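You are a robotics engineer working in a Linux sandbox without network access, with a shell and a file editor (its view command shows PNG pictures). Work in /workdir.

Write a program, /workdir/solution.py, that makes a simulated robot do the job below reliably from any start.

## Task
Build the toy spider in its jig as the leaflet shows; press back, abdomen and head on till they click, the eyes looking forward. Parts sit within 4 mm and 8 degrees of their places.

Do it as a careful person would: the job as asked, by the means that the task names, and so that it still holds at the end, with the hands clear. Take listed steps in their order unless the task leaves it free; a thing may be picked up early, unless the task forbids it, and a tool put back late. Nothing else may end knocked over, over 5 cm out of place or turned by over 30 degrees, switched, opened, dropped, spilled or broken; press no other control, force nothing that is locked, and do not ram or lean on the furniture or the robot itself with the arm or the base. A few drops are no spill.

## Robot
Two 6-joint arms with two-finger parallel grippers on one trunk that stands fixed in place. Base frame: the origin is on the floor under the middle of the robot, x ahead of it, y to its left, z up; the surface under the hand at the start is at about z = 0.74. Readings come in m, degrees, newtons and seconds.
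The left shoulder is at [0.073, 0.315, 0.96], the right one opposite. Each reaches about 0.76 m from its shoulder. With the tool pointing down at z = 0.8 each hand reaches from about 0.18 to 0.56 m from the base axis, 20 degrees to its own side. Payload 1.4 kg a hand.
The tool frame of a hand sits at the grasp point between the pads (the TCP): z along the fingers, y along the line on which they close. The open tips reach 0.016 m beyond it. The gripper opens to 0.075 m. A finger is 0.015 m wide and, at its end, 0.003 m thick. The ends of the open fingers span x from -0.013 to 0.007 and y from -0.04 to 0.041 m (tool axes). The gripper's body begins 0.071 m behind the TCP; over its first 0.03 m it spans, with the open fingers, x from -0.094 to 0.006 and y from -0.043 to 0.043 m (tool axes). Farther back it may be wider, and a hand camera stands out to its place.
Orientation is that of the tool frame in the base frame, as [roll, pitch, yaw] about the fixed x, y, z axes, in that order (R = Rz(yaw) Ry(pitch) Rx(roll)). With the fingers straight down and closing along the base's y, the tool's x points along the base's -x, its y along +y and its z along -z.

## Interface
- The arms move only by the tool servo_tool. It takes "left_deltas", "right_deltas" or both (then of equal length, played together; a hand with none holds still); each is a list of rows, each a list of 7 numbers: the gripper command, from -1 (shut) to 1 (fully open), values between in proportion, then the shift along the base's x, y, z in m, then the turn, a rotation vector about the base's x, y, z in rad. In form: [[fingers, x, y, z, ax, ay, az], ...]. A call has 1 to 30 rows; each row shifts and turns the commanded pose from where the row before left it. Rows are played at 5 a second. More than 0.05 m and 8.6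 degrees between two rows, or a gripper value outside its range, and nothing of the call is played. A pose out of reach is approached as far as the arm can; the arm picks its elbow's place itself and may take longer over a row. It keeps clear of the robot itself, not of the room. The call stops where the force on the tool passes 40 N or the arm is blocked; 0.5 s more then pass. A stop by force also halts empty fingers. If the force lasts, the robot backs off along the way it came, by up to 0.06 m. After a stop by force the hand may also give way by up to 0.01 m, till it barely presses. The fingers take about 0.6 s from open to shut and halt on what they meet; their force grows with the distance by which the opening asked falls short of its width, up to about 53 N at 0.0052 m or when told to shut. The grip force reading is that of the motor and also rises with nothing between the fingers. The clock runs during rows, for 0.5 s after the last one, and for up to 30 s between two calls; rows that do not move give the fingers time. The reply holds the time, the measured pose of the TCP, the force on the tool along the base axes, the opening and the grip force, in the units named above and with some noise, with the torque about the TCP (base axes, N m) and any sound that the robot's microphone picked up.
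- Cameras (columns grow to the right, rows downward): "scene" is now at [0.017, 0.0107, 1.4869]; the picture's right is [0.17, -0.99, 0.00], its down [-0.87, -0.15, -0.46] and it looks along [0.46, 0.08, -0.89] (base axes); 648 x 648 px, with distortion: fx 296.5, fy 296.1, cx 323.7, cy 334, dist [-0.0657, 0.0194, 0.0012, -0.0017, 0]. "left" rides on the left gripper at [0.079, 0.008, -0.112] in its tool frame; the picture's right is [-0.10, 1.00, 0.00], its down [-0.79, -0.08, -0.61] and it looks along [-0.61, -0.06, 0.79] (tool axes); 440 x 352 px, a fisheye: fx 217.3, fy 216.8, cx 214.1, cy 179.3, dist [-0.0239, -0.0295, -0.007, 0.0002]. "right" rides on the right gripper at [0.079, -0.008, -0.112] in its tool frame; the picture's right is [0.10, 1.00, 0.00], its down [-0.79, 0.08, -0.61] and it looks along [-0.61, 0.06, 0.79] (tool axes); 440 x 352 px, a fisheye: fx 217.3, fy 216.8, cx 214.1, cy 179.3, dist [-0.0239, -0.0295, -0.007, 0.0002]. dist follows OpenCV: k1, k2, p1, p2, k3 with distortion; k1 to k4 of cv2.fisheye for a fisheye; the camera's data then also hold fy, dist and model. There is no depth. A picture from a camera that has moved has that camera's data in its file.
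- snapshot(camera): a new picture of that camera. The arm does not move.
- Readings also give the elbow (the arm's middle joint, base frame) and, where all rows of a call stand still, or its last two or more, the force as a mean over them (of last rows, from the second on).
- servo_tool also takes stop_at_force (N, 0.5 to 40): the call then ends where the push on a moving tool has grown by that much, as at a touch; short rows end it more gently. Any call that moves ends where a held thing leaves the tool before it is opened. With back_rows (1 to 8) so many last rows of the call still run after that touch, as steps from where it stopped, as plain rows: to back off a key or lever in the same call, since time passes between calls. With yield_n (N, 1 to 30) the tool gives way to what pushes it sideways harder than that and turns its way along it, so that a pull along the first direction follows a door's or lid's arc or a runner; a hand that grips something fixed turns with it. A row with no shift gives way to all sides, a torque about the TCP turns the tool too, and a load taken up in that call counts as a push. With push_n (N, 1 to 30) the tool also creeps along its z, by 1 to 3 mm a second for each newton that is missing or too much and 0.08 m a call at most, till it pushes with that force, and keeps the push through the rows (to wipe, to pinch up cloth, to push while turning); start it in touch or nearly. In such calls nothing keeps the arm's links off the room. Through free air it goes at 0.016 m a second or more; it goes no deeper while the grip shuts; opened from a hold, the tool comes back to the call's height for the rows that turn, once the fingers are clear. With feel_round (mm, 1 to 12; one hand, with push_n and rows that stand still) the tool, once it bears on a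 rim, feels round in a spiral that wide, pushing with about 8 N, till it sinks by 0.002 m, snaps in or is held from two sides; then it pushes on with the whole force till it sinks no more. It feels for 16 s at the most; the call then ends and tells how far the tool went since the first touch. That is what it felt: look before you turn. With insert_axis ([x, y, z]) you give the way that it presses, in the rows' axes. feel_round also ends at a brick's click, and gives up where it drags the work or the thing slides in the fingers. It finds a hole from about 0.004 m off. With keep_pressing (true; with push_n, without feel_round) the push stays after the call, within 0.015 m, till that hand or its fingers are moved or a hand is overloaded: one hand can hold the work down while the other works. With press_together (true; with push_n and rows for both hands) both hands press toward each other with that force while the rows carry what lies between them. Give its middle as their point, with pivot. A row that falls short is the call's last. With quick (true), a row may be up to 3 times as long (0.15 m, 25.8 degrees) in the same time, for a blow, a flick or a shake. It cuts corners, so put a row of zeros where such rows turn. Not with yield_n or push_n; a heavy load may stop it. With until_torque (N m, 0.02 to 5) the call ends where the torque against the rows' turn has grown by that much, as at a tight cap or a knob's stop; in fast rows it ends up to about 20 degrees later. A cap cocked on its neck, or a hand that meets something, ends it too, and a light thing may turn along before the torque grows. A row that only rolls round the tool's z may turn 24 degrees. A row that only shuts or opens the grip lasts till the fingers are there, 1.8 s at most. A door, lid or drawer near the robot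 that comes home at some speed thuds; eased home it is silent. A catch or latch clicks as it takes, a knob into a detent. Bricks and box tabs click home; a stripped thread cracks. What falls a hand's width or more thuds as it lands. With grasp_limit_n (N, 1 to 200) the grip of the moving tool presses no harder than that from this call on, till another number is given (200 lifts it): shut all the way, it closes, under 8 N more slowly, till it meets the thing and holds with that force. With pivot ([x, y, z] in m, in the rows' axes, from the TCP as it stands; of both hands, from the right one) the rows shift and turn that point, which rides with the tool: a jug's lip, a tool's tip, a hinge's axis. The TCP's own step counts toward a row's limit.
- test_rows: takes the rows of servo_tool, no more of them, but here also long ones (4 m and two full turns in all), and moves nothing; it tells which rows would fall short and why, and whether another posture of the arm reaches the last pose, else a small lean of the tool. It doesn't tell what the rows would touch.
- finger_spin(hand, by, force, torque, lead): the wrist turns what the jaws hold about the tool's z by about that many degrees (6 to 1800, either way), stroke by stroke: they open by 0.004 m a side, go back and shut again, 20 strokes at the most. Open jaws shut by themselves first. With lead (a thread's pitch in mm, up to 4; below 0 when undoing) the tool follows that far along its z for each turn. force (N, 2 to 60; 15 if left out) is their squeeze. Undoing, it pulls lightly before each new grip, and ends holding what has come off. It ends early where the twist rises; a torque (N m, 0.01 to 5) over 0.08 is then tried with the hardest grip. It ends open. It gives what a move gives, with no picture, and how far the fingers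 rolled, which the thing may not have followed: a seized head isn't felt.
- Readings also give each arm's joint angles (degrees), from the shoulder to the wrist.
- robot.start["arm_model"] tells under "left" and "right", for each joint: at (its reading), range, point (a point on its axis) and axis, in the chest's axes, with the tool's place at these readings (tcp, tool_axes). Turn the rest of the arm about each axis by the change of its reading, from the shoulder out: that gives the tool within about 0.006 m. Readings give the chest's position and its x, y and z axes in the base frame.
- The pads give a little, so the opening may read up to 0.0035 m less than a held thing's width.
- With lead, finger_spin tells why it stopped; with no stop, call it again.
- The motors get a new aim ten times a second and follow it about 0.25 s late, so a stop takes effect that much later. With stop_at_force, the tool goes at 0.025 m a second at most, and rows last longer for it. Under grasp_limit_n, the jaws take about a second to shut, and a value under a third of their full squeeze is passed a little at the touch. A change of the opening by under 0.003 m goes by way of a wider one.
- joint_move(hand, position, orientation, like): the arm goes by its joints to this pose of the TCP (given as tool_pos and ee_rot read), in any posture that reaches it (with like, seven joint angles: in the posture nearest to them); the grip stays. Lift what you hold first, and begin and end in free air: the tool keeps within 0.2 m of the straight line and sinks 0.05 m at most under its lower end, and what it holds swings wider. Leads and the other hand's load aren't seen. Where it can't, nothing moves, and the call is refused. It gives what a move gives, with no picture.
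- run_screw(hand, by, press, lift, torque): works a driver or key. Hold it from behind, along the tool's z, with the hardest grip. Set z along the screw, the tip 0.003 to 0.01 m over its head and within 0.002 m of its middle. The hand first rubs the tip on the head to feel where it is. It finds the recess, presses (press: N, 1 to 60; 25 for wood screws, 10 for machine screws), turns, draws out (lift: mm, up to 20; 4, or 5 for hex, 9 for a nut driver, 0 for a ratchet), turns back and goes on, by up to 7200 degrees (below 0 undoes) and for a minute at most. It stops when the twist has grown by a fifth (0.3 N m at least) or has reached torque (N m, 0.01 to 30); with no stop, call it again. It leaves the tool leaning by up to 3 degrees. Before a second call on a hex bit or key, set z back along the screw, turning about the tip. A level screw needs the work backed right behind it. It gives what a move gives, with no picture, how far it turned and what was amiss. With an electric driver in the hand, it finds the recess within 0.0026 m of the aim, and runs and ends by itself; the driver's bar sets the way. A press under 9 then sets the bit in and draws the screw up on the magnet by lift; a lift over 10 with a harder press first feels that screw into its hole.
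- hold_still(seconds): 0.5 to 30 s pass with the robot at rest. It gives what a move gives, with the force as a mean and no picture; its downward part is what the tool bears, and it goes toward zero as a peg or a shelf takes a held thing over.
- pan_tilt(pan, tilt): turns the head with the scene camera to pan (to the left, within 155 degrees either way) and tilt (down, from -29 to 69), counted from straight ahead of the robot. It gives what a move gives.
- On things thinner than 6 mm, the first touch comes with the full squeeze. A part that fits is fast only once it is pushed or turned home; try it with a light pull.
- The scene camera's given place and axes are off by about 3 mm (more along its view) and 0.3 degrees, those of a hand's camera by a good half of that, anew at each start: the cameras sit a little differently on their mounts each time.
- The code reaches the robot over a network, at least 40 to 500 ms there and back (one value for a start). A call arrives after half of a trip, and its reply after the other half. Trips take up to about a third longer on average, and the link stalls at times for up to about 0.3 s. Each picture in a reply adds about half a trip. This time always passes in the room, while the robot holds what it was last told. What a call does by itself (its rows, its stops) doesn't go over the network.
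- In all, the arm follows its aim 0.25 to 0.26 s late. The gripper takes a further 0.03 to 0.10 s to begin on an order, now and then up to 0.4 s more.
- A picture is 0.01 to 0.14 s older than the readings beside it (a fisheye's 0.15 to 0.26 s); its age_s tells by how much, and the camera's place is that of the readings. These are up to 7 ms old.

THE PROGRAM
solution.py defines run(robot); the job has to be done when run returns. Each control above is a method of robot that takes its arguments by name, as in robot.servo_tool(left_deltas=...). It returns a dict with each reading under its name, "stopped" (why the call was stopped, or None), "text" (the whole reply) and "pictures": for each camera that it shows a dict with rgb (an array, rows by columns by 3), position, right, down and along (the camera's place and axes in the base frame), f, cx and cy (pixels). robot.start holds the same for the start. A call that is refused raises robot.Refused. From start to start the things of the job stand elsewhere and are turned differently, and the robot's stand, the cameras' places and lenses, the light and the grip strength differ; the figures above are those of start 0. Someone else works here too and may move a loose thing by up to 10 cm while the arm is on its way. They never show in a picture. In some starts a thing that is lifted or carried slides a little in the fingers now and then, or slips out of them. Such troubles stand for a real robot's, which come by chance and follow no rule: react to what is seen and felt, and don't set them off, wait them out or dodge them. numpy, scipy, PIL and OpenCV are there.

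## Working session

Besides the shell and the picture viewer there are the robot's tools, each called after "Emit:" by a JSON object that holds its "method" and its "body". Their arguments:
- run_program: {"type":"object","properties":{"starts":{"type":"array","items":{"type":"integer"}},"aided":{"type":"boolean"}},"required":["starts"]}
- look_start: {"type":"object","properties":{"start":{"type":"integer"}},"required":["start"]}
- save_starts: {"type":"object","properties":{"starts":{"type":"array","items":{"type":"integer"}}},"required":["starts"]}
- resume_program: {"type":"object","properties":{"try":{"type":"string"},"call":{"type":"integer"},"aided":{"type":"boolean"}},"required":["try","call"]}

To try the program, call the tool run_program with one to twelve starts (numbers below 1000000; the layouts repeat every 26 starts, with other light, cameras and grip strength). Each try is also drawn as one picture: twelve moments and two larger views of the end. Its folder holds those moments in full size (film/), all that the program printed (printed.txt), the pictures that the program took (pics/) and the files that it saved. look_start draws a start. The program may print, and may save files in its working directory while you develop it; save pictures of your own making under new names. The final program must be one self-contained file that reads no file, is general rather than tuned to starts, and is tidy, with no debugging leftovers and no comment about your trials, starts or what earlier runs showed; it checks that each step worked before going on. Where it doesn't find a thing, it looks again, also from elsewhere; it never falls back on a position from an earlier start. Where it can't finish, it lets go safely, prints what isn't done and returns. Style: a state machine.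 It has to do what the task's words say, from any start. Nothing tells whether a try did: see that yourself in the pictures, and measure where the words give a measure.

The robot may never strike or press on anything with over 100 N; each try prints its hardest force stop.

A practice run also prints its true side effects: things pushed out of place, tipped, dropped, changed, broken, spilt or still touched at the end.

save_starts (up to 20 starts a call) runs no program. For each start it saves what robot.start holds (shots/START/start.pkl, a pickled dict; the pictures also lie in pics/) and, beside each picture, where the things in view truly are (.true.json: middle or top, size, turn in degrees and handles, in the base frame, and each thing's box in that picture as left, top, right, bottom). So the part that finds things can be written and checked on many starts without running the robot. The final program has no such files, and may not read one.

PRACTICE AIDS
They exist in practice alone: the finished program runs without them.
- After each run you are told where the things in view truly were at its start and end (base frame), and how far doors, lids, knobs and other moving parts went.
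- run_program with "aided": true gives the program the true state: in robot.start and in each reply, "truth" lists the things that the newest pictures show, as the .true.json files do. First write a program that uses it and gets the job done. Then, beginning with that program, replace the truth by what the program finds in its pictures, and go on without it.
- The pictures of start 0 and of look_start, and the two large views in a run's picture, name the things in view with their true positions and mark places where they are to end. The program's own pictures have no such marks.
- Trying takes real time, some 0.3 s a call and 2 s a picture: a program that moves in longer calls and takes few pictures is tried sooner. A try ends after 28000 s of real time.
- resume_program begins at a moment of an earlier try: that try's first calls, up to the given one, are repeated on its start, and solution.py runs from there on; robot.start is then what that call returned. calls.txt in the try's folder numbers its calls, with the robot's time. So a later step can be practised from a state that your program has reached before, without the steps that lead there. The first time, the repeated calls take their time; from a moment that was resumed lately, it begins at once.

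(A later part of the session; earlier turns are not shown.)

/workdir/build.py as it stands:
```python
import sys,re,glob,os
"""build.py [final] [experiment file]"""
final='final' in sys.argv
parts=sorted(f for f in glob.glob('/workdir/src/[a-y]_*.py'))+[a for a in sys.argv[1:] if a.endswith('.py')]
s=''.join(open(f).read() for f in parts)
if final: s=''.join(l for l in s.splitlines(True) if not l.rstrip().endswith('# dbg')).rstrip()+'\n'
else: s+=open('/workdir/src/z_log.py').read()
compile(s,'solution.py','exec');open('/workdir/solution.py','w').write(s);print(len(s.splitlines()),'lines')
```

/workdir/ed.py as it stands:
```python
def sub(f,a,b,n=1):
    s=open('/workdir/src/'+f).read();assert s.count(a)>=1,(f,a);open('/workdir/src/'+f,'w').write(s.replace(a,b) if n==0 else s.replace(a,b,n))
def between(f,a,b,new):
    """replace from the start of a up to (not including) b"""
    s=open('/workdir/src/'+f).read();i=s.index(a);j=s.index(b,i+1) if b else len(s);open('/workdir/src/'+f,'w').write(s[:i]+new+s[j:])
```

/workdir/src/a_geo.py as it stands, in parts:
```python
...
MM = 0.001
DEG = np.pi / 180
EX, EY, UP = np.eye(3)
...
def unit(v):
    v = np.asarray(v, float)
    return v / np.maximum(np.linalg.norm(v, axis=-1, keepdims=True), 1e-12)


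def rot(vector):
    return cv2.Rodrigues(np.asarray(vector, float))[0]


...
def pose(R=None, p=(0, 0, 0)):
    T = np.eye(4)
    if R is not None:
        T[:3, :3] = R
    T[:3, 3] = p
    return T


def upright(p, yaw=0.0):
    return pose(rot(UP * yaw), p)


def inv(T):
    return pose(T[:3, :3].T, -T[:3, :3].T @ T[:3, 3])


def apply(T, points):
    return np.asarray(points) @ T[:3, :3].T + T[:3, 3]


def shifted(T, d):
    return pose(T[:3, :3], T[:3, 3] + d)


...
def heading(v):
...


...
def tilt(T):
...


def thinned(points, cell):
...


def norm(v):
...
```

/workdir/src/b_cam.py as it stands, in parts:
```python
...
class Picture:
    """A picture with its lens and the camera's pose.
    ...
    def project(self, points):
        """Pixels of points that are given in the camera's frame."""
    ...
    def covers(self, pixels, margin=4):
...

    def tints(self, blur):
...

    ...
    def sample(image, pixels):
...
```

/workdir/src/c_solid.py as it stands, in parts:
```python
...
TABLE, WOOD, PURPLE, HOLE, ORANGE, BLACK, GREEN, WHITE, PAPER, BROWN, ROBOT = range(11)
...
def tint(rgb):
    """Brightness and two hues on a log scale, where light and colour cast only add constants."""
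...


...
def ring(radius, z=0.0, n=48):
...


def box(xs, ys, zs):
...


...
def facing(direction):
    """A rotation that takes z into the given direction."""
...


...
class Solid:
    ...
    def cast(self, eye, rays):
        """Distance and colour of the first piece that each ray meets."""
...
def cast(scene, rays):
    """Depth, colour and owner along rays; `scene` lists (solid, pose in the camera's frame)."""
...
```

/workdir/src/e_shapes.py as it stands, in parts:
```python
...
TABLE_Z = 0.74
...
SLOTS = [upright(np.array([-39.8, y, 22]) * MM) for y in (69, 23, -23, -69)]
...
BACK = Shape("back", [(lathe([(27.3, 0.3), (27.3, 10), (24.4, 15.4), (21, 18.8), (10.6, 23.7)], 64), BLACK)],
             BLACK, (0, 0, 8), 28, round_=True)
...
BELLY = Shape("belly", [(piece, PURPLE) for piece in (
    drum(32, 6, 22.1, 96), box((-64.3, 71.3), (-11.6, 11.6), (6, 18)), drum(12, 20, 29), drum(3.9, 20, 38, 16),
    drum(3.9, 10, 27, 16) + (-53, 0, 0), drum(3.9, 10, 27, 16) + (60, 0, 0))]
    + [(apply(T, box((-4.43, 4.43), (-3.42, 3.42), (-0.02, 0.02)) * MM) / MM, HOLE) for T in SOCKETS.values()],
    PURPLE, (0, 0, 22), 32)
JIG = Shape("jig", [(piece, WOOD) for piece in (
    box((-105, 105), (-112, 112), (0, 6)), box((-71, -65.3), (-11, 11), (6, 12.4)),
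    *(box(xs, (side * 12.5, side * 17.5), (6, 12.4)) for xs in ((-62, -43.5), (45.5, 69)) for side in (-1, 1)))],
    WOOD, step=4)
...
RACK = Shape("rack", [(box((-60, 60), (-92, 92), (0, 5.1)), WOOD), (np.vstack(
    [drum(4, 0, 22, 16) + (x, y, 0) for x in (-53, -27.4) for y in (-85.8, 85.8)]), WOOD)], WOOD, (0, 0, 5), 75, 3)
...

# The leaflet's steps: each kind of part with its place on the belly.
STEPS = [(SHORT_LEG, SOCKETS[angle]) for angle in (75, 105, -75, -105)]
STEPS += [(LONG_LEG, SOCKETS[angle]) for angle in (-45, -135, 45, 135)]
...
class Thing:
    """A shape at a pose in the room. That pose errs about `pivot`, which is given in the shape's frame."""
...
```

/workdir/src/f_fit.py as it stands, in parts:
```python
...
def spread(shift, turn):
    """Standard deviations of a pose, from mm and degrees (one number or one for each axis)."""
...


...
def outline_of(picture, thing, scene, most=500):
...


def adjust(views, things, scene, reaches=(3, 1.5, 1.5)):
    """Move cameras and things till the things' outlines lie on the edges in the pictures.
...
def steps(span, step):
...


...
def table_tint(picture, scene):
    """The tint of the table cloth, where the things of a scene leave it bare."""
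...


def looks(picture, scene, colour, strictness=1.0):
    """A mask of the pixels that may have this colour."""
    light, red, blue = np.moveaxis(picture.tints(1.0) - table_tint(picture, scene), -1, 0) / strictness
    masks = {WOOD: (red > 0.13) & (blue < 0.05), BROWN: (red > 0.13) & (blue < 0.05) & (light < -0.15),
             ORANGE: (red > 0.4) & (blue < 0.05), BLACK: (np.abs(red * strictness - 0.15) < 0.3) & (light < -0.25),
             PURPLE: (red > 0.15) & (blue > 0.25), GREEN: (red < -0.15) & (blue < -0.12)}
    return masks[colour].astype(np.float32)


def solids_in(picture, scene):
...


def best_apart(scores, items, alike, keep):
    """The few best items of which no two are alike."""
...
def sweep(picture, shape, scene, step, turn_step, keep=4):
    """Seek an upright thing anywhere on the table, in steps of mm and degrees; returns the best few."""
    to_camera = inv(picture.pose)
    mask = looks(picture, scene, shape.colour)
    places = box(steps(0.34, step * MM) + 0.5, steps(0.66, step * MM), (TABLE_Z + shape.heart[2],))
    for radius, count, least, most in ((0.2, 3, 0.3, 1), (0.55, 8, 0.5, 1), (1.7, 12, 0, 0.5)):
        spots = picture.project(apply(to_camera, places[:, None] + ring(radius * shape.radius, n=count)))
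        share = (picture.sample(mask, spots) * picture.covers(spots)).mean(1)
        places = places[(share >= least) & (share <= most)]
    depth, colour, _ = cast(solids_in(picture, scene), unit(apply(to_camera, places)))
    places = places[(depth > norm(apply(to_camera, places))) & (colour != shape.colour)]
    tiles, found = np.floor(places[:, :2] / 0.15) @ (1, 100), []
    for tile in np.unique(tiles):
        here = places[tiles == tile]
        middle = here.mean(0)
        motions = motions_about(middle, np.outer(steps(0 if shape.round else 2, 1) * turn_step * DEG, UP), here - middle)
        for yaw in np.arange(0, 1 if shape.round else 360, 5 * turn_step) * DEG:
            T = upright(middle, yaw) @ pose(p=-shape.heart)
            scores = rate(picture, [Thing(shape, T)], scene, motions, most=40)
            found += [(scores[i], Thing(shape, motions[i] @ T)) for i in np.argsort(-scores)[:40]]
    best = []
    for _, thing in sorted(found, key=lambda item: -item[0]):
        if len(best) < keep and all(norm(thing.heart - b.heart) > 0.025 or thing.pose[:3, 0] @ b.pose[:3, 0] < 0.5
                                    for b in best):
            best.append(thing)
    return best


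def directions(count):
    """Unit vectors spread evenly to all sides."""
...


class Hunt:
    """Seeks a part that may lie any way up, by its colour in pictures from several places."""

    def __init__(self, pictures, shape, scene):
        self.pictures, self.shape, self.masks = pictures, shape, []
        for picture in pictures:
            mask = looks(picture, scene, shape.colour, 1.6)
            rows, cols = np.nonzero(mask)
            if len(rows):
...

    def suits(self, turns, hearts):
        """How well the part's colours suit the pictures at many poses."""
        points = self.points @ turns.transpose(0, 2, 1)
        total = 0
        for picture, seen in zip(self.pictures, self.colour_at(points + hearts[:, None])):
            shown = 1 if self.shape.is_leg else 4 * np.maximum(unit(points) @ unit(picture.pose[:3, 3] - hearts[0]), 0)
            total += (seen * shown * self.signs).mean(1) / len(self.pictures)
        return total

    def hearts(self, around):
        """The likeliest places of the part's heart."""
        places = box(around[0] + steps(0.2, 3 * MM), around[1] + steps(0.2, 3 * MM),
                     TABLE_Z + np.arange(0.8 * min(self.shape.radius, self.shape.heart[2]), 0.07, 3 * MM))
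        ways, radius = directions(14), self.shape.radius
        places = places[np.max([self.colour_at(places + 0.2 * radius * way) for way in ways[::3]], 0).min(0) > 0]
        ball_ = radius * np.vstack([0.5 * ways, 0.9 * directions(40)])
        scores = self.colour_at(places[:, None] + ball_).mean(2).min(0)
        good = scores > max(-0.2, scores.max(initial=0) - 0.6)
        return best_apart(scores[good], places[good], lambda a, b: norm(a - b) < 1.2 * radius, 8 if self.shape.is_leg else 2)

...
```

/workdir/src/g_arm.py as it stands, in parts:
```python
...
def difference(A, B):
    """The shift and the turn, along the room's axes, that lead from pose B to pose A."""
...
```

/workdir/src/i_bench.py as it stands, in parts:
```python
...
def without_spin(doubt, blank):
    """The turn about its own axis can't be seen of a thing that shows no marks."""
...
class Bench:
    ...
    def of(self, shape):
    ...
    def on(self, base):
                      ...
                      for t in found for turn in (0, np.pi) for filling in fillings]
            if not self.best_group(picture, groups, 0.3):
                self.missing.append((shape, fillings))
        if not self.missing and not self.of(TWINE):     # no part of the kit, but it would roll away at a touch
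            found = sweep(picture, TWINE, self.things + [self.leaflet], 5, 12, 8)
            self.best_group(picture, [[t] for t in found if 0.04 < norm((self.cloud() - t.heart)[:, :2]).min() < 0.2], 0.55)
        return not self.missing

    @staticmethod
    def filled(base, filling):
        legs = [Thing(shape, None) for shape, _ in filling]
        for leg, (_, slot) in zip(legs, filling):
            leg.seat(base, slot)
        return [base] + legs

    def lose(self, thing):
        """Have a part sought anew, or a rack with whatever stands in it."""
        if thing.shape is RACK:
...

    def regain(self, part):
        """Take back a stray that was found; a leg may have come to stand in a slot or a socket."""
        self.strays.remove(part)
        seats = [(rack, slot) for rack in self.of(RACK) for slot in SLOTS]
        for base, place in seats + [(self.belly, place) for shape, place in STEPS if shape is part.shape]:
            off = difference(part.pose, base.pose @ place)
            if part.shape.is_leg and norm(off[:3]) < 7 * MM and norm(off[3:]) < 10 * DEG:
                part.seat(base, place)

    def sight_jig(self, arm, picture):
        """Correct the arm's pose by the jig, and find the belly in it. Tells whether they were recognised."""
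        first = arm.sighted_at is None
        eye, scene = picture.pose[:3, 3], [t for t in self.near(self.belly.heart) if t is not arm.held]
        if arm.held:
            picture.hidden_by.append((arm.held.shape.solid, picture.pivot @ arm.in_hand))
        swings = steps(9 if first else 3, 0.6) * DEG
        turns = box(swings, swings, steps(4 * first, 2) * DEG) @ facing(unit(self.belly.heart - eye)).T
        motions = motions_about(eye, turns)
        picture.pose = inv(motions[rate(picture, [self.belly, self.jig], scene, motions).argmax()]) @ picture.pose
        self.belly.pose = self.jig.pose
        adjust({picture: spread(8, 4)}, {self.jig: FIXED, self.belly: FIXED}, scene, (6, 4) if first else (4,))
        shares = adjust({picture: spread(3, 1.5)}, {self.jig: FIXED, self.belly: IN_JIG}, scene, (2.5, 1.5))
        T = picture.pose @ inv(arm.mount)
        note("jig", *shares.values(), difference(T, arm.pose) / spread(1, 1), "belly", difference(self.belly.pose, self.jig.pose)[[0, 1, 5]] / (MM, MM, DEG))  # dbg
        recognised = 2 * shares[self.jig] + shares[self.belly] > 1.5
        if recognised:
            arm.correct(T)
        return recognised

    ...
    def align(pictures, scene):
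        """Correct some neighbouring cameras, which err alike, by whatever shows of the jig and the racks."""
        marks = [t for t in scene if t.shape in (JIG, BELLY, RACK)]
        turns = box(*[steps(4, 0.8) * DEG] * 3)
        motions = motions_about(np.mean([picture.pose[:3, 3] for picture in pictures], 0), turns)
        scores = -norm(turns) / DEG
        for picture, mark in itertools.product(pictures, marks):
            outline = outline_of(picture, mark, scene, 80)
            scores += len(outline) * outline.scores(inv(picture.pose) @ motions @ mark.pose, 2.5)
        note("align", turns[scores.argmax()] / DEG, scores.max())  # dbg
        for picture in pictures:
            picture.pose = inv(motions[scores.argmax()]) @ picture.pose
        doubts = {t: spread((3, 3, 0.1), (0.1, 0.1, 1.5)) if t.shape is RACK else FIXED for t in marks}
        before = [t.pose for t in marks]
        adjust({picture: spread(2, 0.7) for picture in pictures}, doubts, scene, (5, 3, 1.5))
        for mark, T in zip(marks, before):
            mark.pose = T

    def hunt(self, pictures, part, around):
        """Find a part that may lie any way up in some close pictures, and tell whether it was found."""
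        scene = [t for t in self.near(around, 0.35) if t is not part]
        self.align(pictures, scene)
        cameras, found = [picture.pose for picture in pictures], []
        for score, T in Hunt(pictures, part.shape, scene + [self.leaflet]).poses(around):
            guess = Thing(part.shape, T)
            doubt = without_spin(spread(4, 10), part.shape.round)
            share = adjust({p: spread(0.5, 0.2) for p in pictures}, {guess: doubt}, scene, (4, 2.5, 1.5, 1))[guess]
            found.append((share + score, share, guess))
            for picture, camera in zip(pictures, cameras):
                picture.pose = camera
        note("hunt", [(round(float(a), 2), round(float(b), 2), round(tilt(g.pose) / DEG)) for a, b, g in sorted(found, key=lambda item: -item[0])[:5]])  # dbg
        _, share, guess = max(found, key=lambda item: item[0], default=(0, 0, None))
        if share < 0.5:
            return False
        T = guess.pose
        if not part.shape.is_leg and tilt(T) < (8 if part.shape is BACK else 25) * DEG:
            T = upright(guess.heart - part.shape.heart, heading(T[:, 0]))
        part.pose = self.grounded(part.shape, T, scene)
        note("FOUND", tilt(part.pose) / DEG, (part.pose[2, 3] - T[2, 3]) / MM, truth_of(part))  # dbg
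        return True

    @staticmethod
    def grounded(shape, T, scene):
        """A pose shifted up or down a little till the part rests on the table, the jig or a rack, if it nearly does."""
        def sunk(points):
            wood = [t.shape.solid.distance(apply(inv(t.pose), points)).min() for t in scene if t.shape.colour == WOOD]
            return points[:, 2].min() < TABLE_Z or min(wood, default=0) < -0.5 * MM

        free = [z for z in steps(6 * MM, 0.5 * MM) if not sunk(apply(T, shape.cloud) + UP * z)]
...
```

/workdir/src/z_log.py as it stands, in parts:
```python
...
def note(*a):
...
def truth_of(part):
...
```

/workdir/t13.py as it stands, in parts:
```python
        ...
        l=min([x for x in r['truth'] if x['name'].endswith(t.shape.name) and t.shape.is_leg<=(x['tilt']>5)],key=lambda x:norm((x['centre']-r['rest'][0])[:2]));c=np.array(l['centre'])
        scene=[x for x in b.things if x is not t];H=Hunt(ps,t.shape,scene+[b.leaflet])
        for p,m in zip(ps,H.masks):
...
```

View /workdir/v/a.png

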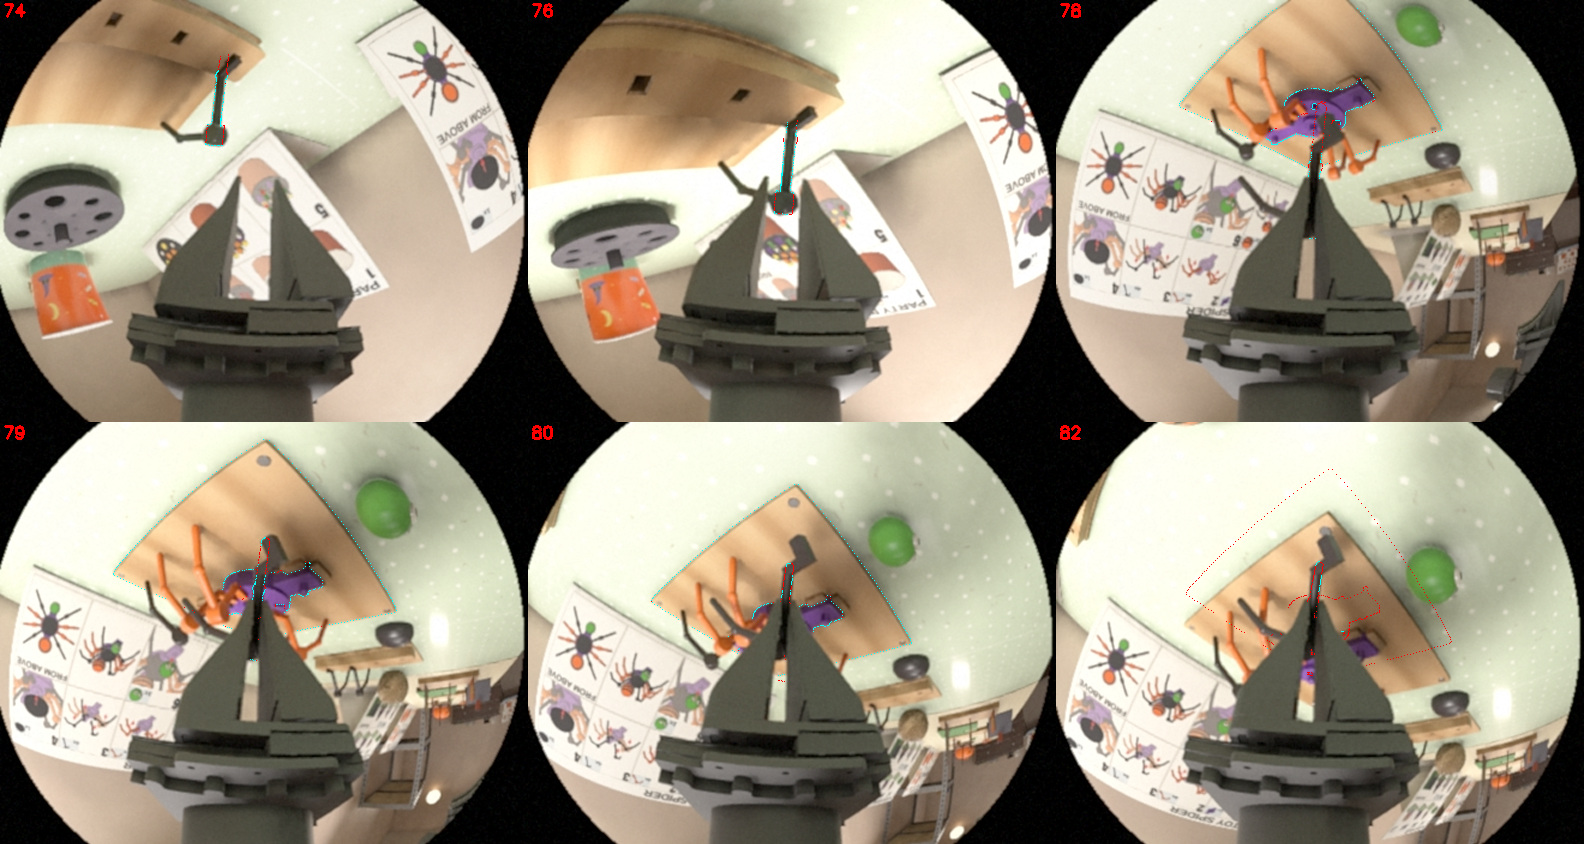

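```bash
cd /workdir && cp -r src old/src_ctx6a && python3 - <<'E'
from ed import *
between('f_fit.py','class Hunt:',None,'''class Ground:
    """The heights of the table and of the firm things on it, round a place."""

    CELL, SPAN = 2 * MM, 0.32

    def __init__(self, scene, around):
        along, eye = steps(self.SPAN, self.CELL), np.r_[around[:2], 100]
        self.corner = around[:2] + along[0]
        rays = unit(box(along, along, (TABLE_Z - eye[2],)))
        depth = cast([(t.shape.solid, shifted(t.pose, -eye)) for t in scene if t.shape in FIRM], rays)[0]
        heights = np.maximum(eye[2] + depth * rays[:, 2], TABLE_Z).reshape(len(along), -1).T.astype(np.float32)
        self.lowest, self.highest = cv2.erode(heights, np.ones((5, 5))), cv2.dilate(heights, np.ones((3, 3)))

    def over(self, points, heights):
        return points[..., 2] - Picture.sample(heights, (points[..., :2] - self.corner) / self.CELL)

    def gap(self, points):
        """How far the lowest of some points is above the ground."""
        return self.over(points, self.lowest).min(-1)

    def unrest(self, points):
        """How deep a part with these points has sunk in, or how far its middle would fall as it drops or topples."""
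        offsets = points[:, :2] - points[:, :2].mean(0)
        planes = ConvexHull(np.c_[offsets, self.over(points, self.highest)]).equations
        planes = planes[planes[:, 2] < -1e-3]
        return max(-self.gap(points), (-planes[:, 3] / planes[:, 2]).max())


class Hunt:
    """Seeks a part that may lie any way up, by its colour in pictures from several places."""

    def __init__(self, pictures, shape, scene, around):
        self.pictures, self.shape, self.around, self.ground, self.masks = pictures, shape, around, Ground(scene, around), []
        for picture in pictures:
            mask, strict = (looks(picture, scene, shape.colour, strictness) for strictness in (1.0, 1.5))
            rows, cols = np.nonzero(mask)
            if len(rows):
                known = cast(solids_in(picture, scene), picture.rays(np.c_[cols, rows]))[1]
                free = ~np.isin(known, (shape.colour, HOLE, PAPER, ROBOT)) & picture.covers(np.c_[cols, rows], 12)
                mask[rows, cols] = free * np.maximum(strict[rows, cols], np.where(known == TABLE, 0.8, 0.4))
            self.masks.append(cv2.GaussianBlur(mask, (0, 0), 1.5))
        if shape.is_leg:
            self.points, self.signs = thinned(shape.cloud, 6 * MM) - shape.heart, 1
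        else:
            ways = directions(250)
            depth, colour = np.hstack([shape.solid.cast(shape.heart + 0.1 * way, -way[None]) for way in ways])
            self.points, self.signs = (0.1 - depth[:, None]) * ways, np.where(colour == shape.colour, 1, -1)

    def colour_at(self, points):
        """From -1 to 1, in each picture, whether some points of the room show the part's colour."""
        return np.array([2 * picture.sample(mask, picture.project(apply(inv(picture.pose), points))) - 1
                         for picture, mask in zip(self.pictures, self.masks)])

    def suits(self, turns, hearts):
        """How well the part's colours suit the pictures at many poses, unless it would be sunk in the ground."""
        points = self.points @ turns.transpose(0, 2, 1)
        total = np.minimum(self.ground.gap(points + hearts[:, None]) / MM + 4, 0) / 30
        for picture, seen in zip(self.pictures, self.colour_at(points + hearts[:, None])):
            shown = 1 if self.shape.is_leg else 4 * np.maximum(unit(points) @ unit(picture.pose[:3, 3] - hearts[0]), 0)
            total += (seen * shown * self.signs).mean(1) / len(self.pictures)
        return total

    def hearts(self):
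        """The likeliest places of the part's heart."""
        places = box(self.around[0] + steps(0.2, 3 * MM), self.around[1] + steps(0.2, 3 * MM),
                     TABLE_Z + np.arange(0.8 * min(self.shape.radius, self.shape.heart[2]), 0.07, 3 * MM))
        ways, radius = directions(14), self.shape.radius
        places = places[np.max([self.colour_at(places + 0.2 * radius * way) for way in ways[::3]], 0).min(0) > -0.3]
        ball_ = radius * np.vstack([0.5 * ways, 0.9 * directions(40)])
        scores = self.colour_at(places[:, None] + ball_).mean(2).min(0)
        good = scores > max(-0.15, scores.max(initial=0) - 0.8)
        return best_apart(scores[good], places[good], lambda a, b: norm(a - b) < 1.2 * radius, 12 if self.shape.is_leg else 2)

    def poses(self):
        """The likeliest poses of the part, each with its score: some any way up, some as it would be laid down."""
        spins = [rot(UP * spin * DEG) for spin in range(0, 1 if self.shape.round else 360, 12)]
        anyhow = np.array([facing(way) @ spins for way in directions(250)]).reshape(-1, 3, 3)
        resting = np.array([spin @ facing(up).T for up in self.shape.rests for spin in spins])
        hearts, chosen = self.hearts(), []
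        for turns in (anyhow, resting):
            found = [self.climb(R, heart) for heart in hearts for R in best_apart(
                self.suits(turns, heart[None]), turns, lambda a, b: (a * b).sum((1, 2)) > 2.5, 3 if self.shape.is_leg else 12)]
            chosen += sorted(found, key=lambda item: -item[0])[:8 if turns is anyhow else 4]
        return chosen

    def climb(self, R, heart):
        """Improve a pose by ever smaller steps."""
        ways = np.vstack([np.zeros(6), np.eye(6), -np.eye(6)])
        for size in np.repeat((1, 0.5, 0.25), (5, 4, 3)):
            tried = ways * spread(2 * size, 5 * size)
            turns, hearts = Rotation.from_rotvec(tried[:, 3:]).as_matrix() @ R, heart + tried[:, :3]
            scores = self.suits(turns, hearts)
            R, heart = turns[scores.argmax()], hearts[scores.argmax()]
        return scores.max(), pose(R, heart - R @ self.shape.heart)

    def rate(self, T):
        """How well a pose suits the colours, and whether the part could rest there."""
        unrest = self.ground.unrest(apply(T, self.shape.cloud))
        return self.suits(T[None, :3, :3], apply(T, [self.shape.heart]))[0] / 2 - np.interp(unrest / MM, (3, 10), (0, 0.2))


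''')
sub('f_fit.py','''            chosen += sorted(found, key=lambda item: -item[0])[:8 if turns is anyhow else 4]''','''            chosen += [T for _, T in sorted(found, key=lambda item: -item[0])[:8 if turns is anyhow else 4]]''')
sub('f_fit.py','part, each with its score: some','part: some')
sub('e_shapes.py','''
# The leaflet's steps''','''FIRM = (JIG, BELLY, RACK)

# The leaflet's steps''')
sub('i_bench.py','if t.shape in (JIG, BELLY, RACK)]','if t.shape in FIRM]')
between('i_bench.py','    def regain(','    def sight_jig(','''    def free_seats(self, part):
        """The places in racks and on the belly where a part could sit."""
        seats = [(rack, slot) for rack in self.of(RACK) for slot in SLOTS if part.shape.is_leg]
        seats += [(self.belly, place) for shape, place in STEPS if shape is part.shape]
        return [(base, place) for base, place in seats if all(norm((t.place - place)[:3, 3]) > MM for t in self.on(base))]

    def seat_at(self, part, T):
        """The free seat in which a part at this pose would sit, or None."""
        for base, place in self.free_seats(part):
            off = difference(T, base.pose @ place)
            if norm(off[:3]) < 7 * MM and (norm(off[3:]) if part.shape.is_leg else tilt(T)) < 10 * DEG:
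                return base, place
        return None

    def regain(self, part):
        """Take back a stray that was found; a leg may have come to stand in a slot or a socket."""
        self.strays.remove(part)
        seat = self.seat_at(part, part.pose)
        if seat and part.shape.is_leg:
            part.seat(*seat)

''')
between('i_bench.py','        cameras, found','    @staticmethod\n    def find_eyes','''        cameras, found = [picture.pose for picture in pictures], []
        hunt = Hunt(pictures, part.shape, scene + [self.leaflet], around)
        seated = [base.pose @ place for base, place in self.free_seats(part)]
        for T in hunt.poses() + [T for T in seated if norm(T[:3, 3] - around) < 0.12]:
            guess = Thing(part.shape, T)
            doubt = without_spin(spread(4, 10), part.shape.round)
            share = adjust({p: spread(0.5, 0.2) for p in pictures}, {guess: doubt}, scene, (4, 2.5, 1.5, 1))[guess]
            unrest = 0 if self.seat_at(part, guess.pose) else hunt.ground.unrest(apply(guess.pose, part.shape.cloud))
            share -= np.interp(unrest / MM, (3, 10), (0, 0.15))
            found.append((share + hunt.colour_score(guess.pose) / 2, share, guess))
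            guess.unrest = unrest  # dbg
            for picture, camera in zip(pictures, cameras):
                picture.pose = camera
        note("hunt", [(round(float(a), 2), round(float(b), 2), round(tilt(g.pose) / DEG), round(g.unrest / MM)) for a, b, g in sorted(found, key=lambda item: -item[0])[:5]])  # dbg
        _, share, guess = max(found, key=lambda item: item[0], default=(0, 0, None))
        if share < 0.58:
            return False
        T = guess.pose
        if not part.shape.is_leg and tilt(T) < (8 if part.shape is BACK else 25) * DEG:
            T = upright(guess.heart - part.shape.heart, heading(T[:, 0]))
        gap = hunt.ground.gap(apply(T, part.shape.cloud))
        part.pose = shifted(T, -UP * gap * (abs(gap) < 6 * MM))
        note("FOUND", tilt(part.pose) / DEG, (part.pose[2, 3] - T[2, 3]) / MM, truth_of(part))  # dbg
        return True

''')
between('f_fit.py','    def suits(','    def hearts(','''    def suits(self, turns, hearts, firmness=1 / 30):
        """How well the part's colours suit the pictures at many poses, less so much for each mm in the ground."""
        points = self.points @ turns.transpose(0, 2, 1)
        total = firmness * np.minimum(self.ground.gap(points + hearts[:, None]) / MM + 4, 0)
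        for picture, seen in zip(self.pictures, self.colour_at(points + hearts[:, None])):
            shown = 1 if self.shape.is_leg else 4 * np.maximum(unit(points) @ unit(picture.pose[:3, 3] - hearts[0]), 0)
            total += (seen * shown * self.signs).mean(1) / len(self.pictures)
        return total

''')
between('f_fit.py','    def rate(self, T)',None,'\n')
sub('i_bench.py','hunt.colour_score(guess.pose) / 2','hunt.suits(guess.pose[None, :3, :3], guess.heart[None], 0)[0] / 2')
E
python3 build.py; sed -i 's/H=Hunt(ps,t.shape,scene+\[b.leaflet\])/H=Hunt(ps,t.shape,scene+[b.leaflet],c)/' t13.py; sed -i 's/\[:70\]/[:66]/' t12.py; time python3 t12.py 15 16 20 > /tmp/o; cat /tmp/o | sed 's/| align[^|]*//; s/was [A-Za-z]* //' | awk '$0 ~ /FOUND|dist 0.0/' | cut -c1-200
```

```text
1940 lines
(15, 19) p73 abdomen dist 0.00 | hunt [(0.96, 0.76, 1, 4), (0.95, 0.67, 159, 5), (0.94, 0.7, 139, 3 | FOUND 0.00 4.05 TRUE d[-4.7 -6.1 -0. ] z0.764 dyaw 123 tilt 0
(15, 24) p91 long leg dist 0.03 | hunt [(1.25, 0.99, 85, 2), (1.25, 0.99, 85, 2), (1.25, 0.99, 84, 2 | FOUND 84.65 -0.41 TRUE d[-0.8 -4.6 -0.5] z0.745 dyaw -0 tilt 86
(16, 1) p67 back dist 0.05 | hunt [(1.45, 0.98, 2, 1), (1.45, 0.98, 2, 1), (1.04, 0.61, 178, 11 | FOUND 0.00 0.38 TRUE d[2.  1.7 0.3] z0.752 dyaw 32 tilt 0
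(16, 1) p71 back dist 0.36 | hunt [(0.95, 0.6, 161, 2), (0.95, 0.59, 163, 2), (0.94, 0.59, 161, | FOUND 160.79 2.26 TRUE d[ 173.3 -307.5   -2.5] z0.752 dyaw 155 til
(16, 1) p75 back dist 0.12 | hunt [(1.32, 0.97, 1, 1), (0.71, 0.36, 148, 9), (0.69, 0.34, 17, 5 | FOUND 0.00 0.35 TRUE d[1.5 2.  0.3] z0.752 dyaw 35 tilt 0
(16, 1) p77 back dist 0.05 | hunt [(1.45, 0.98, 2, 1), (1.45, 0.98, 2, 1), (1.03, 0.6, 178, 11) | FOUND 0.00 0.46 TRUE d[1.8 1.7 0.3] z0.752 dyaw 34 tilt 0
(16, 1) p79 back dist 0.16 | hunt [(1.41, 0.99, 1, 2), (1.41, 0.99, 1, 2), (1.41, 0.99, 3, 1),  | FOUND 0.00 1.36 TRUE d[0.5 2.2 0.3] z0.752 dyaw 47 tilt 0
(20, 0) p11 short leg dist 9.00 | hunt [(1.23, 0.99, 1, 0), (1.23, 0.99, 1, 0), (1.23, 0.99, 1, 0),  | FOUND 0.77 0.44 TRUE d[ 2.2 -3.6  0.1] z0.77 dyaw -0 tilt 1
(20, 0) p15 short leg dist 9.00 | hunt [(1.25, 0.97, 1, 0), (1.25, 0.97, 1, 0), (1.25, 0.97, 1, 0),  | FOUND 0.67 -0.13 TRUE d[ 2.6 -3.5  0.2] z0.77 dyaw -0 tilt 1
(20, 0) p51 long leg dist 9.00 | hunt [(1.1, 0.99, 1, 0), (0.35, 0.01, 112, 68), (0.33, 0.0, 97, 61 | FOUND 0.76 0.00 TRUE d[-4.2 -2.2 -0.2] z0.777 dyaw 0 tilt 0
(20, 0) p53 long leg dist 9.00 | hunt [(0.82, 0.98, 1, 0), (0.77, 0.44, 74, 49), (0.75, 0.43, 74, 5 | FOUND 0.56 0.00 TRUE d[-0.5 -4.2  1. ] z0.777 dyaw -0 tilt 0
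(20, 0) p55 long leg dist 9.00 | hunt [(1.24, 0.97, 0, 0), (0.36, 0.01, 114, 68), (0.36, -0.01, 115 | FOUND 0.48 0.00 TRUE d[-4.  -1.7  0.4] z0.777 dyaw 1 tilt 0
(20, 0) p90 long leg dist 0.04 | hunt [(0.67, 0.17, 23, 20), (0.64, 0.14, 121, 12), (0.59, 0.09, 49
(20, 0) p94 long leg dist 0.22 | hunt [(1.11, 0.95, 86, 2), (1.11, 0.95, 86, 2), (0.78, 0.36, 56, 4 | FOUND 85.77 1.95 TRUE d[ 4.6 -2.7 -0. ] z0.745 dyaw -0 tilt 86
(20, 0) p96 long leg dist 0.03 | hunt [(0.56, 0.07, 128, 10), (0.56, 0.06, 16, 29), (0.51, 0.01, 15
(20, 11) p11 short leg dist 0.05 | hunt [(0.99, 0.66, 83, 1), (0.99, 0.65, 83, 1), (0.99, 0.65, 83, 1 | FOUND 82.52 -0.85 TRUE d[-3.3  0.5  0.9] z0.75 dyaw 1 tilt 82
(20, 11) p13 short leg dist 0.02 | hunt [(0.83, 0.56, 83, 0), (0.82, 0.56, 83, 0), (0.82, 0.56, 83, 0
(20, 11) p24 short leg dist 0.02 | hunt [(0.87, 0.62, 81, 2), (0.87, 0.61, 83, 1), (0.86, 0.61, 84, 1 | FOUND 81.26 -0.61 TRUE d[-3.4  0.2  0.4] z0.75 dyaw 0 tilt 82
(20, 11) p28 short leg dist 0.02 | hunt [(0.84, 0.59, 84, 1), (0.84, 0.59, 84, 1), (0.84, 0.59, 84, 1 | FOUND 83.65 -1.04 TRUE d[-3.8  0.3  1.2] z0.75 dyaw 1 tilt 82
(20, 11) p31 short leg dist 0.02 | hunt [(0.85, 0.59, 84, 1), (0.85, 0.59, 84, 1), (0.85, 0.59, 83, 1 | FOUND 83.67 -0.67 TRUE d[-4.   0.3  1.2] z0.75 dyaw 1 tilt 82
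(20, 11) p34 short leg dist 0.02 | hunt [(0.89, 0.63, 82, 1), (0.89, 0.63, 83, 1), (0.89, 0.63, 83, 1 | FOUND 82.44 -0.54 TRUE d[-3.8  0.3  0.8] z0.75 dyaw 0 tilt 82
(20, 11) p39 short leg dist 0.03 | hunt [(0.81, 0.56, 83, 1), (0.81, 0.55, 83, 1), (0.81, 0.55, 84, 1
(20, 11) p41 short leg dist 0.11 | hunt [(1.03, 0.7, 82, 1), (1.03, 0.7, 82, 1), (1.02, 0.68, 82, 0), | FOUND 82.40 -0.40 TRUE d[-5.2  0.6  1.2] z0.75 dyaw 1 tilt 82
(20, 11) p43 short leg dist 0.03 | hunt [(0.85, 0.6, 83, 2), (0.85, 0.6, 84, 1), (0.85, 0.59, 84, 1), | FOUND 82.52 -1.00 TRUE d[-3.8  0.1  0.8] z0.75 dyaw 0 tilt 82
(20, 11) p51 short leg dist 0.04 | hunt [(1.1, 0.93, 86, 2), (1.1, 0.93, 86, 1), (1.1, 0.93, 86, 1),  | FOUND 85.70 1.55 TRUE d[-1.8 -0.6 -0. ] z0.745 dyaw 1 tilt 86
(20, 11) p55 short leg dist 0.07 | hunt [(0.99, 0.93, 86, 2), (0.99, 0.93, 86, 2), (0.99, 0.93, 86, 1 | FOUND 85.62 -1.01 TRUE d[-1.5 -2.8 -0.3] z0.745 dyaw 1 tilt 86
(20, 11) p57 short leg dist 0.02 | hunt [(1.1, 0.95, 86, 0), (1.1, 0.95, 86, 0), (1.1, 0.95, 86, 0),  | FOUND 86.22 -0.06 TRUE d[-2.2 -2.   0.6] z0.745 dyaw 1 tilt 86
(20, 11) p83 long leg dist 9.00 | hunt [(1.07, 0.82, 1, 11), (0.6, 0.18, 160, 3), (0.59, 0.16, 160,  | FOUND 0.61 0.00 TRUE d[-0.   0.9 -0. ] z0.777 dyaw 0 tilt 0
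(20, 11) p87 long leg dist 9.00 | hunt [(1.28, 0.99, 1, 0), (0.68, 0.23, 121, 15), (0.67, 0.23, 118, | FOUND 0.71 0.00 TRUE d[ 6.5  5.8 -0.3] z0.777 dyaw 0 tilt 0
(20, 11) p91 long leg dist 9.00 | hunt [(1.29, 0.98, 1, 0), (0.55, 0.2, 157, 1), (0.55, 0.21, 150, 3 | FOUND 0.83 0.00 TRUE d[ 2.5  1.9 -0.7] z0.777 dyaw 1 tilt 0
(20, 11) p134 back dist 0.00 | hunt [(1.39, 0.96, 1, 1), (1.39, 0.96, 1, 0), (1.39, 0.96, 1, 1),  | FOUND 0.00 -0.56 TRUE d[-1.5 -0.6  0.3] z0.752 dyaw -20 tilt 0
(20, 13) p11 short leg dist 0.02 | hunt [(1.05, 0.73, 85, 1), (1.05, 0.73, 85, 1), (1.05, 0.73, 85, 1 | FOUND 84.85 -0.95 TRUE d[-3.8 -1.8 -0. ] z0.75 dyaw 1 tilt 84
(20, 13) p29 short leg dist 0.03 | hunt [(1.14, 0.82, 86, 1), (1.14, 0.82, 86, 1), (1.14, 0.81, 86, 0 | FOUND 85.88 -0.79 TRUE d[-3.6 -2.3  0.6] z0.751 dyaw -0 tilt 86
(20, 2) p11 short leg dist 0.03 | hunt [(0.82, 0.54, 85, 2), (0.82, 0.54, 85, 2), (0.82, 0.54, 85, 1
(20, 2) p27 short leg dist 0.04 | hunt [(1.11, 0.98, 85, 1), (1.11, 0.98, 84, 2), (1.11, 0.98, 84, 1 | FOUND 84.53 -0.24 TRUE d[ 4.6  0.4 -0.4] z0.745 dyaw 0 tilt 86
(20, 2) p31 short leg dist 0.21 | hunt [(0.94, 0.92, 85, 2), (0.94, 0.92, 85, 2), (0.94, 0.92, 85, 3 | FOUND 85.17 -1.17 TRUE d[ 5.3  1.3 -0.2] z0.745 dyaw -0 tilt 86
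(20, 2) p33 short leg dist 0.18 | hunt [(0.6, 0.75, 85, 3), (0.58, 0.73, 85, 4), (0.19, 0.33, 118, 1 | FOUND 85.44 -1.73 TRUE d[ 5.2 -1.  -0.8] z0.745 dyaw 0 tilt 86
(20, 5) p11 short leg dist 0.04 | hunt [(0.93, 0.7, 81, 1), (0.92, 0.7, 81, 2), (0.92, 0.7, 81, 1),  | FOUND 81.30 1.23 TRUE d[-2.6 -0.2 -1. ] z0.75 dyaw 1 tilt 82
(20, 5) p27 short leg dist 0.04 | hunt [(1.13, 0.97, 87, 2), (1.13, 0.97, 87, 2), (1.13, 0.97, 87, 2 | FOUND 86.94 -1.43 TRUE d[-0.3 -1.5  0.4] z0.745 dyaw 1 tilt 86
(20, 5) p31 short leg dist 0.16 | hunt [(0.98, 0.86, 86, 3), (0.97, 0.85, 86, 3), (0.94, 0.82, 86, 4 | FOUND 85.63 -2.11 TRUE d[ 0.7 -2.5  0.1] z0.745 dyaw 1 tilt 86
(20, 5) p33 short leg dist 0.02 | hunt [(1.1, 0.95, 86, 2), (1.1, 0.95, 86, 2), (1.1, 0.95, 86, 2),  | FOUND 86.44 -2.09 TRUE d[-0.3 -1.9  0.5] z0.745 dyaw 1 tilt 86
(20, 5) p35 short leg dist 0.22 | hunt [(0.85, 0.94, 82, 3), (0.77, 0.87, 82, 6), (0.47, 0.47, 105,  | FOUND 81.90 -0.55 TRUE d[ 0.6  1.5 -1.4] z0.745 dyaw 2 tilt 86
(20, 9) p11 short leg dist 0.05 | hunt [(1.05, 0.79, 81, 1), (1.05, 0.79, 81, 1), (1.05, 0.79, 81, 1 | FOUND 81.32 0.91 TRUE d[-0.9  0.3  0.5] z0.75 dyaw 1 tilt 82
(20, 9) p27 short leg dist 0.03 | hunt [(1.14, 0.97, 84, 3), (1.14, 0.97, 84, 3), (1.14, 0.97, 84, 3 | FOUND 84.37 3.02 TRUE d[ 0.8 -0.3 -1.2] z0.745 dyaw 0 tilt 86
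(20, 9) p40 short leg dist 0.03 | hunt [(1.13, 0.98, 85, 1), (1.12, 0.98, 85, 1), (1.12, 0.98, 85, 2 | FOUND 84.82 1.42 TRUE d[ 1.3 -0.3 -1.2] z0.745 dyaw 1 tilt 86
(20, 9) p51 short leg dist 0.03 | hunt [(1.11, 0.97, 85, 1), (1.11, 0.97, 84, 2), (1.11, 0.97, 85, 2 | FOUND 84.77 0.39 TRUE d[ 1.8  0.3 -1.1] z0.745 dyaw 1 tilt 86
(20, 9) p54 short leg dist 0.02 | hunt [(1.14, 0.97, 85, 2), (1.14, 0.96, 85, 1), (1.14, 0.96, 85, 1 | FOUND 84.95 0.04 TRUE d[ 1.9  0.2 -0.9] z0.745 dyaw 1 tilt 86
real	4m24.912s
user	8m11.707s
sys	0m24.276s
```

```bash
cd /workdir && python3 - <<'E'
from ed import *
between('f_fit.py','        ball_ = radius','        good = scores >','''        around = self.colour_at(places[:, None] + ring(2.2 * radius, n=12)).mean(2).min(0)
        places = places[around < 0]
        scores = self.colour_at(places[:, None] + radius * np.vstack([0.5 * ways, 0.9 * directions(40)])).mean(2).min(0)
''')
sub('f_fit.py','''        around = self.colour_at(places[:, None] + ring(2.2 * radius, n=12)).mean(2).min(0)
        places = places[around < 0]
''','''        places = places[self.colour_at(places[:, None] + ring(2.2 * radius, n=12)).mean(2).max(0) < 0]
''')
sub('f_fit.py','(shape.colour, HOLE, PAPER, ROBOT)','(shape.colour, HOLE, PAPER, BROWN, ROBOT)')
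sub('i_bench.py','share < 0.58','share < 0.5')
E
python3 build.py; python3 t13.py 20:0:90 16:1:71 20:2:11
```

```text
1940 lines
20:0:90 align [1.6 0.  0.8] 103.69 | hunt [(0.84, 0.62, 117, 1), (0.82, 0.59, 117, 5), (0.72, 0.5, 116, 7), (0.69, 0.46, 117, 11), (0.65, | FOUND 116.89 1.05 TRUE d[-135.3   89.4  -15.3] z0.745 dyaw 107 tilt 86
16:1:71 align [ 2.4  0.  -0.8] 106.01 | hunt []
20:2:11 align [0. 0. 0.] 179.17 | hunt [(0.82, 0.54, 85, 2), (0.82, 0.54, 85, 2), (0.82, 0.54, 85, 1), (0.82, 0.54, 85, 2), (0.81, 0.5 | FOUND 85.17 0.16 TRUE d[ 2.8 -0.3 -0.2] z0.751 dyaw 1 tilt 86
```

View /workdir/v/a.png

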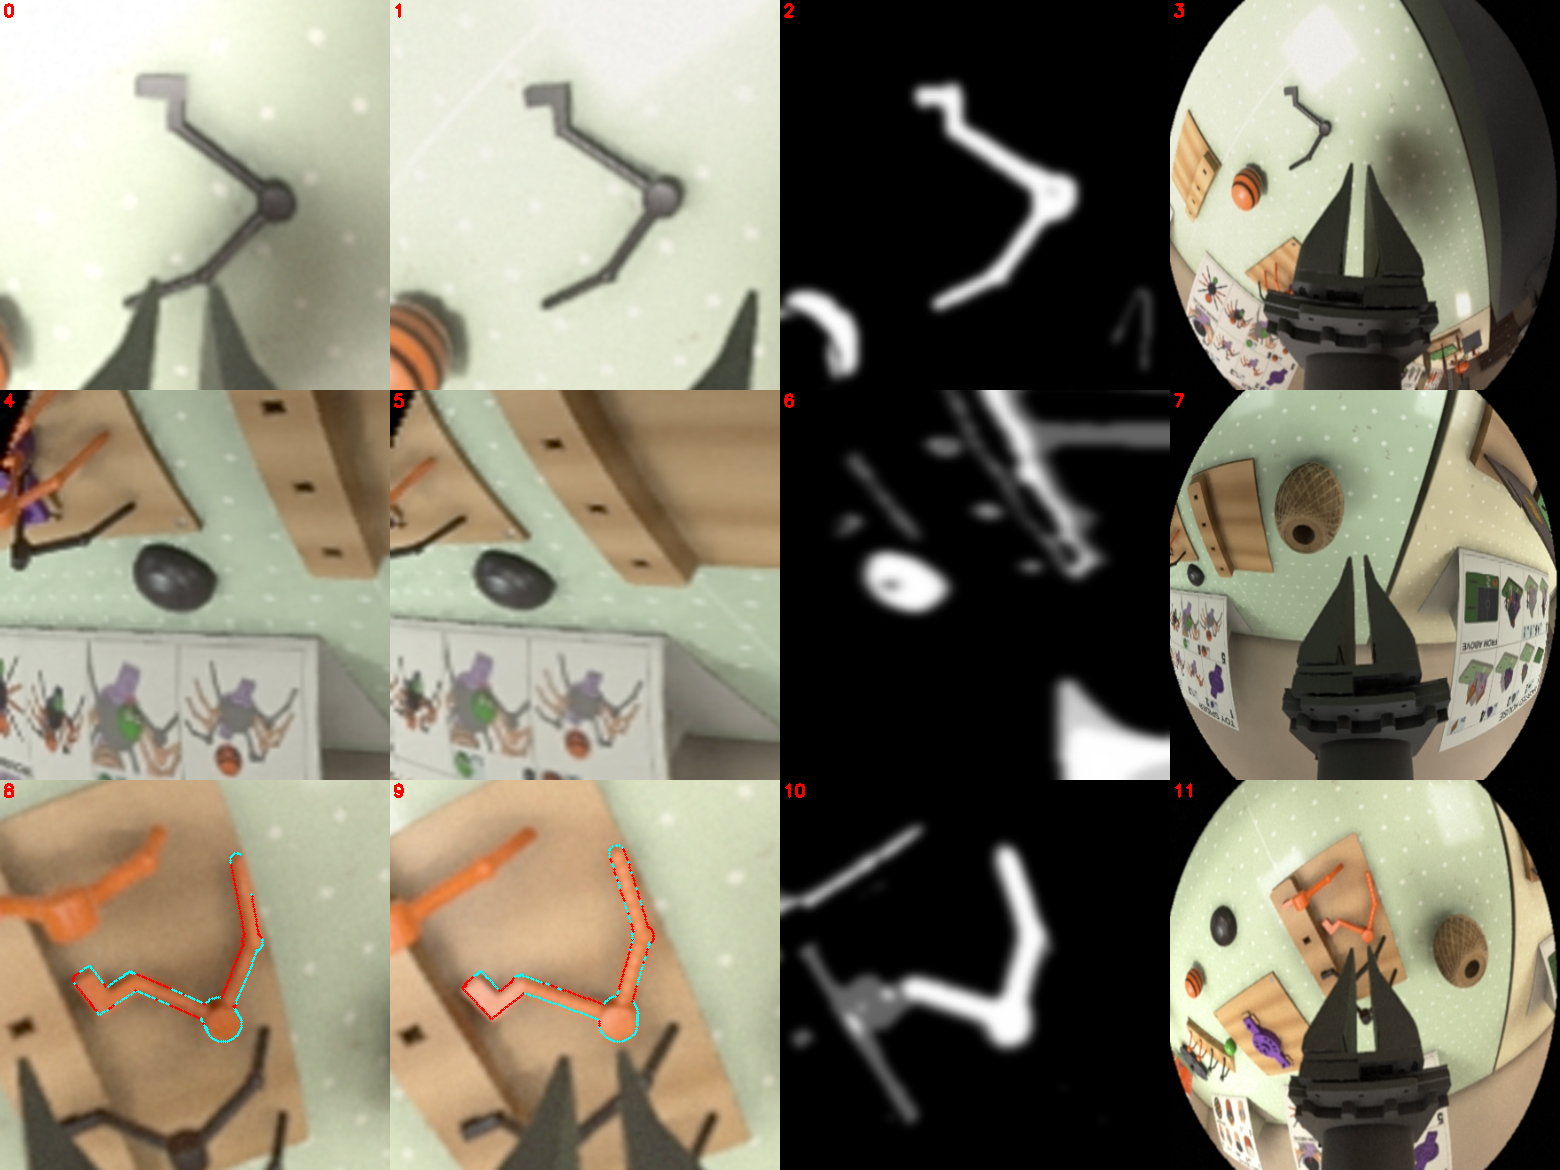

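```bash
cd /workdir && python3 - <<'E'
from ed import *
sub('f_fit.py','''        places = places[self.colour_at(places[:, None] + ring(2.2 * radius, n=12)).mean(2).max(0) < 0]
''','')
sub('f_fit.py','''def looks(picture, scene, colour, strictness=1.0):
    """A mask of the pixels that may have this colour."""
    light, red, blue = np.moveaxis(picture.tints(1.0) - table_tint(picture, scene), -1, 0) / strictness
''','''def looks(tints, colour):
    """A mask of the pixels that may have this colour, from their tints less that of the table."""
    light, red, blue = np.moveaxis(tints, -1, 0)
''')
sub('f_fit.py','mask = looks(picture, scene, shape.colour)','mask = looks(picture.tints(1.0) - table_tint(picture, scene), shape.colour)')
sub('f_fit.py','''            mask, strict = (looks(picture, scene, shape.colour, strictness) for strictness in (1.0, 1.5))
''','''            shade = tint(cv2.medianBlur(picture.rgb.astype(np.uint8), 1 + 4 * int(shape.radius / MM)))
            shade[..., 1:] = table_tint(picture, scene)[1:]
            mask, strict = (looks((picture.tints(1.0) - shade) / scale, shape.colour) for scale in (1.0, 1.5))
''')
sub('i_bench.py','''            share -= np.interp''','''            guess.n = sum(len(outline_of(p, guess, scene)) for p in pictures)  # dbg
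            share -= np.interp''')
sub('i_bench.py','round(g.unrest / MM))','round(g.unrest / MM), g.n)')
E
python3 build.py; time python3 t12.py 15 16 20 > /tmp/o; cat /tmp/o | sed 's/| align[^|]*//; s/was [A-Za-z]* //; s/), (\([^)]*\)), ([^|]*/), (\1) /; s/FOUND.*TRUE/F/; s/z0[^ ]* //' | grep -v "hunt \[\]" | cut -c1-150
```

```text
1942 linesmultiprocessing.pool.RemoteTraceback: 
"""
Traceback (most recent call last):
  File "/workdir/t12.py", line 7, in one
    ok=b.hunt(ps,t,r['rest'][0]);l=[x for x in r['truth'] or [] if x['name'].endswith(t.shape.name)]
  File "/workdir/src/i_bench.py", line 172, in hunt
    hunt = Hunt(pictures, part.shape, scene + [self.leaflet], around)
  File "/workdir/src/f_fit.py", line 188, in __init__
    mask, strict = (looks((picture.tints(1.0) - shade) / scale, shape.colour) for scale in (1.0, 1.5))
    ^^^^^^^^^^^^
  File "/workdir/src/f_fit.py", line 188, in <genexpr>
    mask, strict = (looks((picture.tints(1.0) - shade) / scale, shape.colour) for scale in (1.0, 1.5))
                    ~~~~~^^^^^^^^^^^^^^^^^^^^^^^^^^^^^^^^^^^^^^^^^^^^^^^^^^^^
  File "/workdir/src/f_fit.py", line 100, in looks
    ORANGE: (red > 0.4) & (blue < 0.05), BLACK: (np.abs(red * strictness - 0.15) < 0.3) & (light < -0.25),
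                                                              ^^^^^^^^^^
NameError: name 'strictness' is not defined
"""

The above exception was the direct cause of the following exception:

Traceback (most recent call last):
  File "/workdir/t12.py", line 11, in <module>
    for o in mp.Pool(2).imap(one,runs(*sys.argv[1:])):
             ~~~~~~~~~~~~~~~^^^^^^^^^^^^^^^^^^^^^^^^^
NameError: name 'strictness' is not defined

real	0m1.610s
user	0m1.900s
sys	0m0.359s
```

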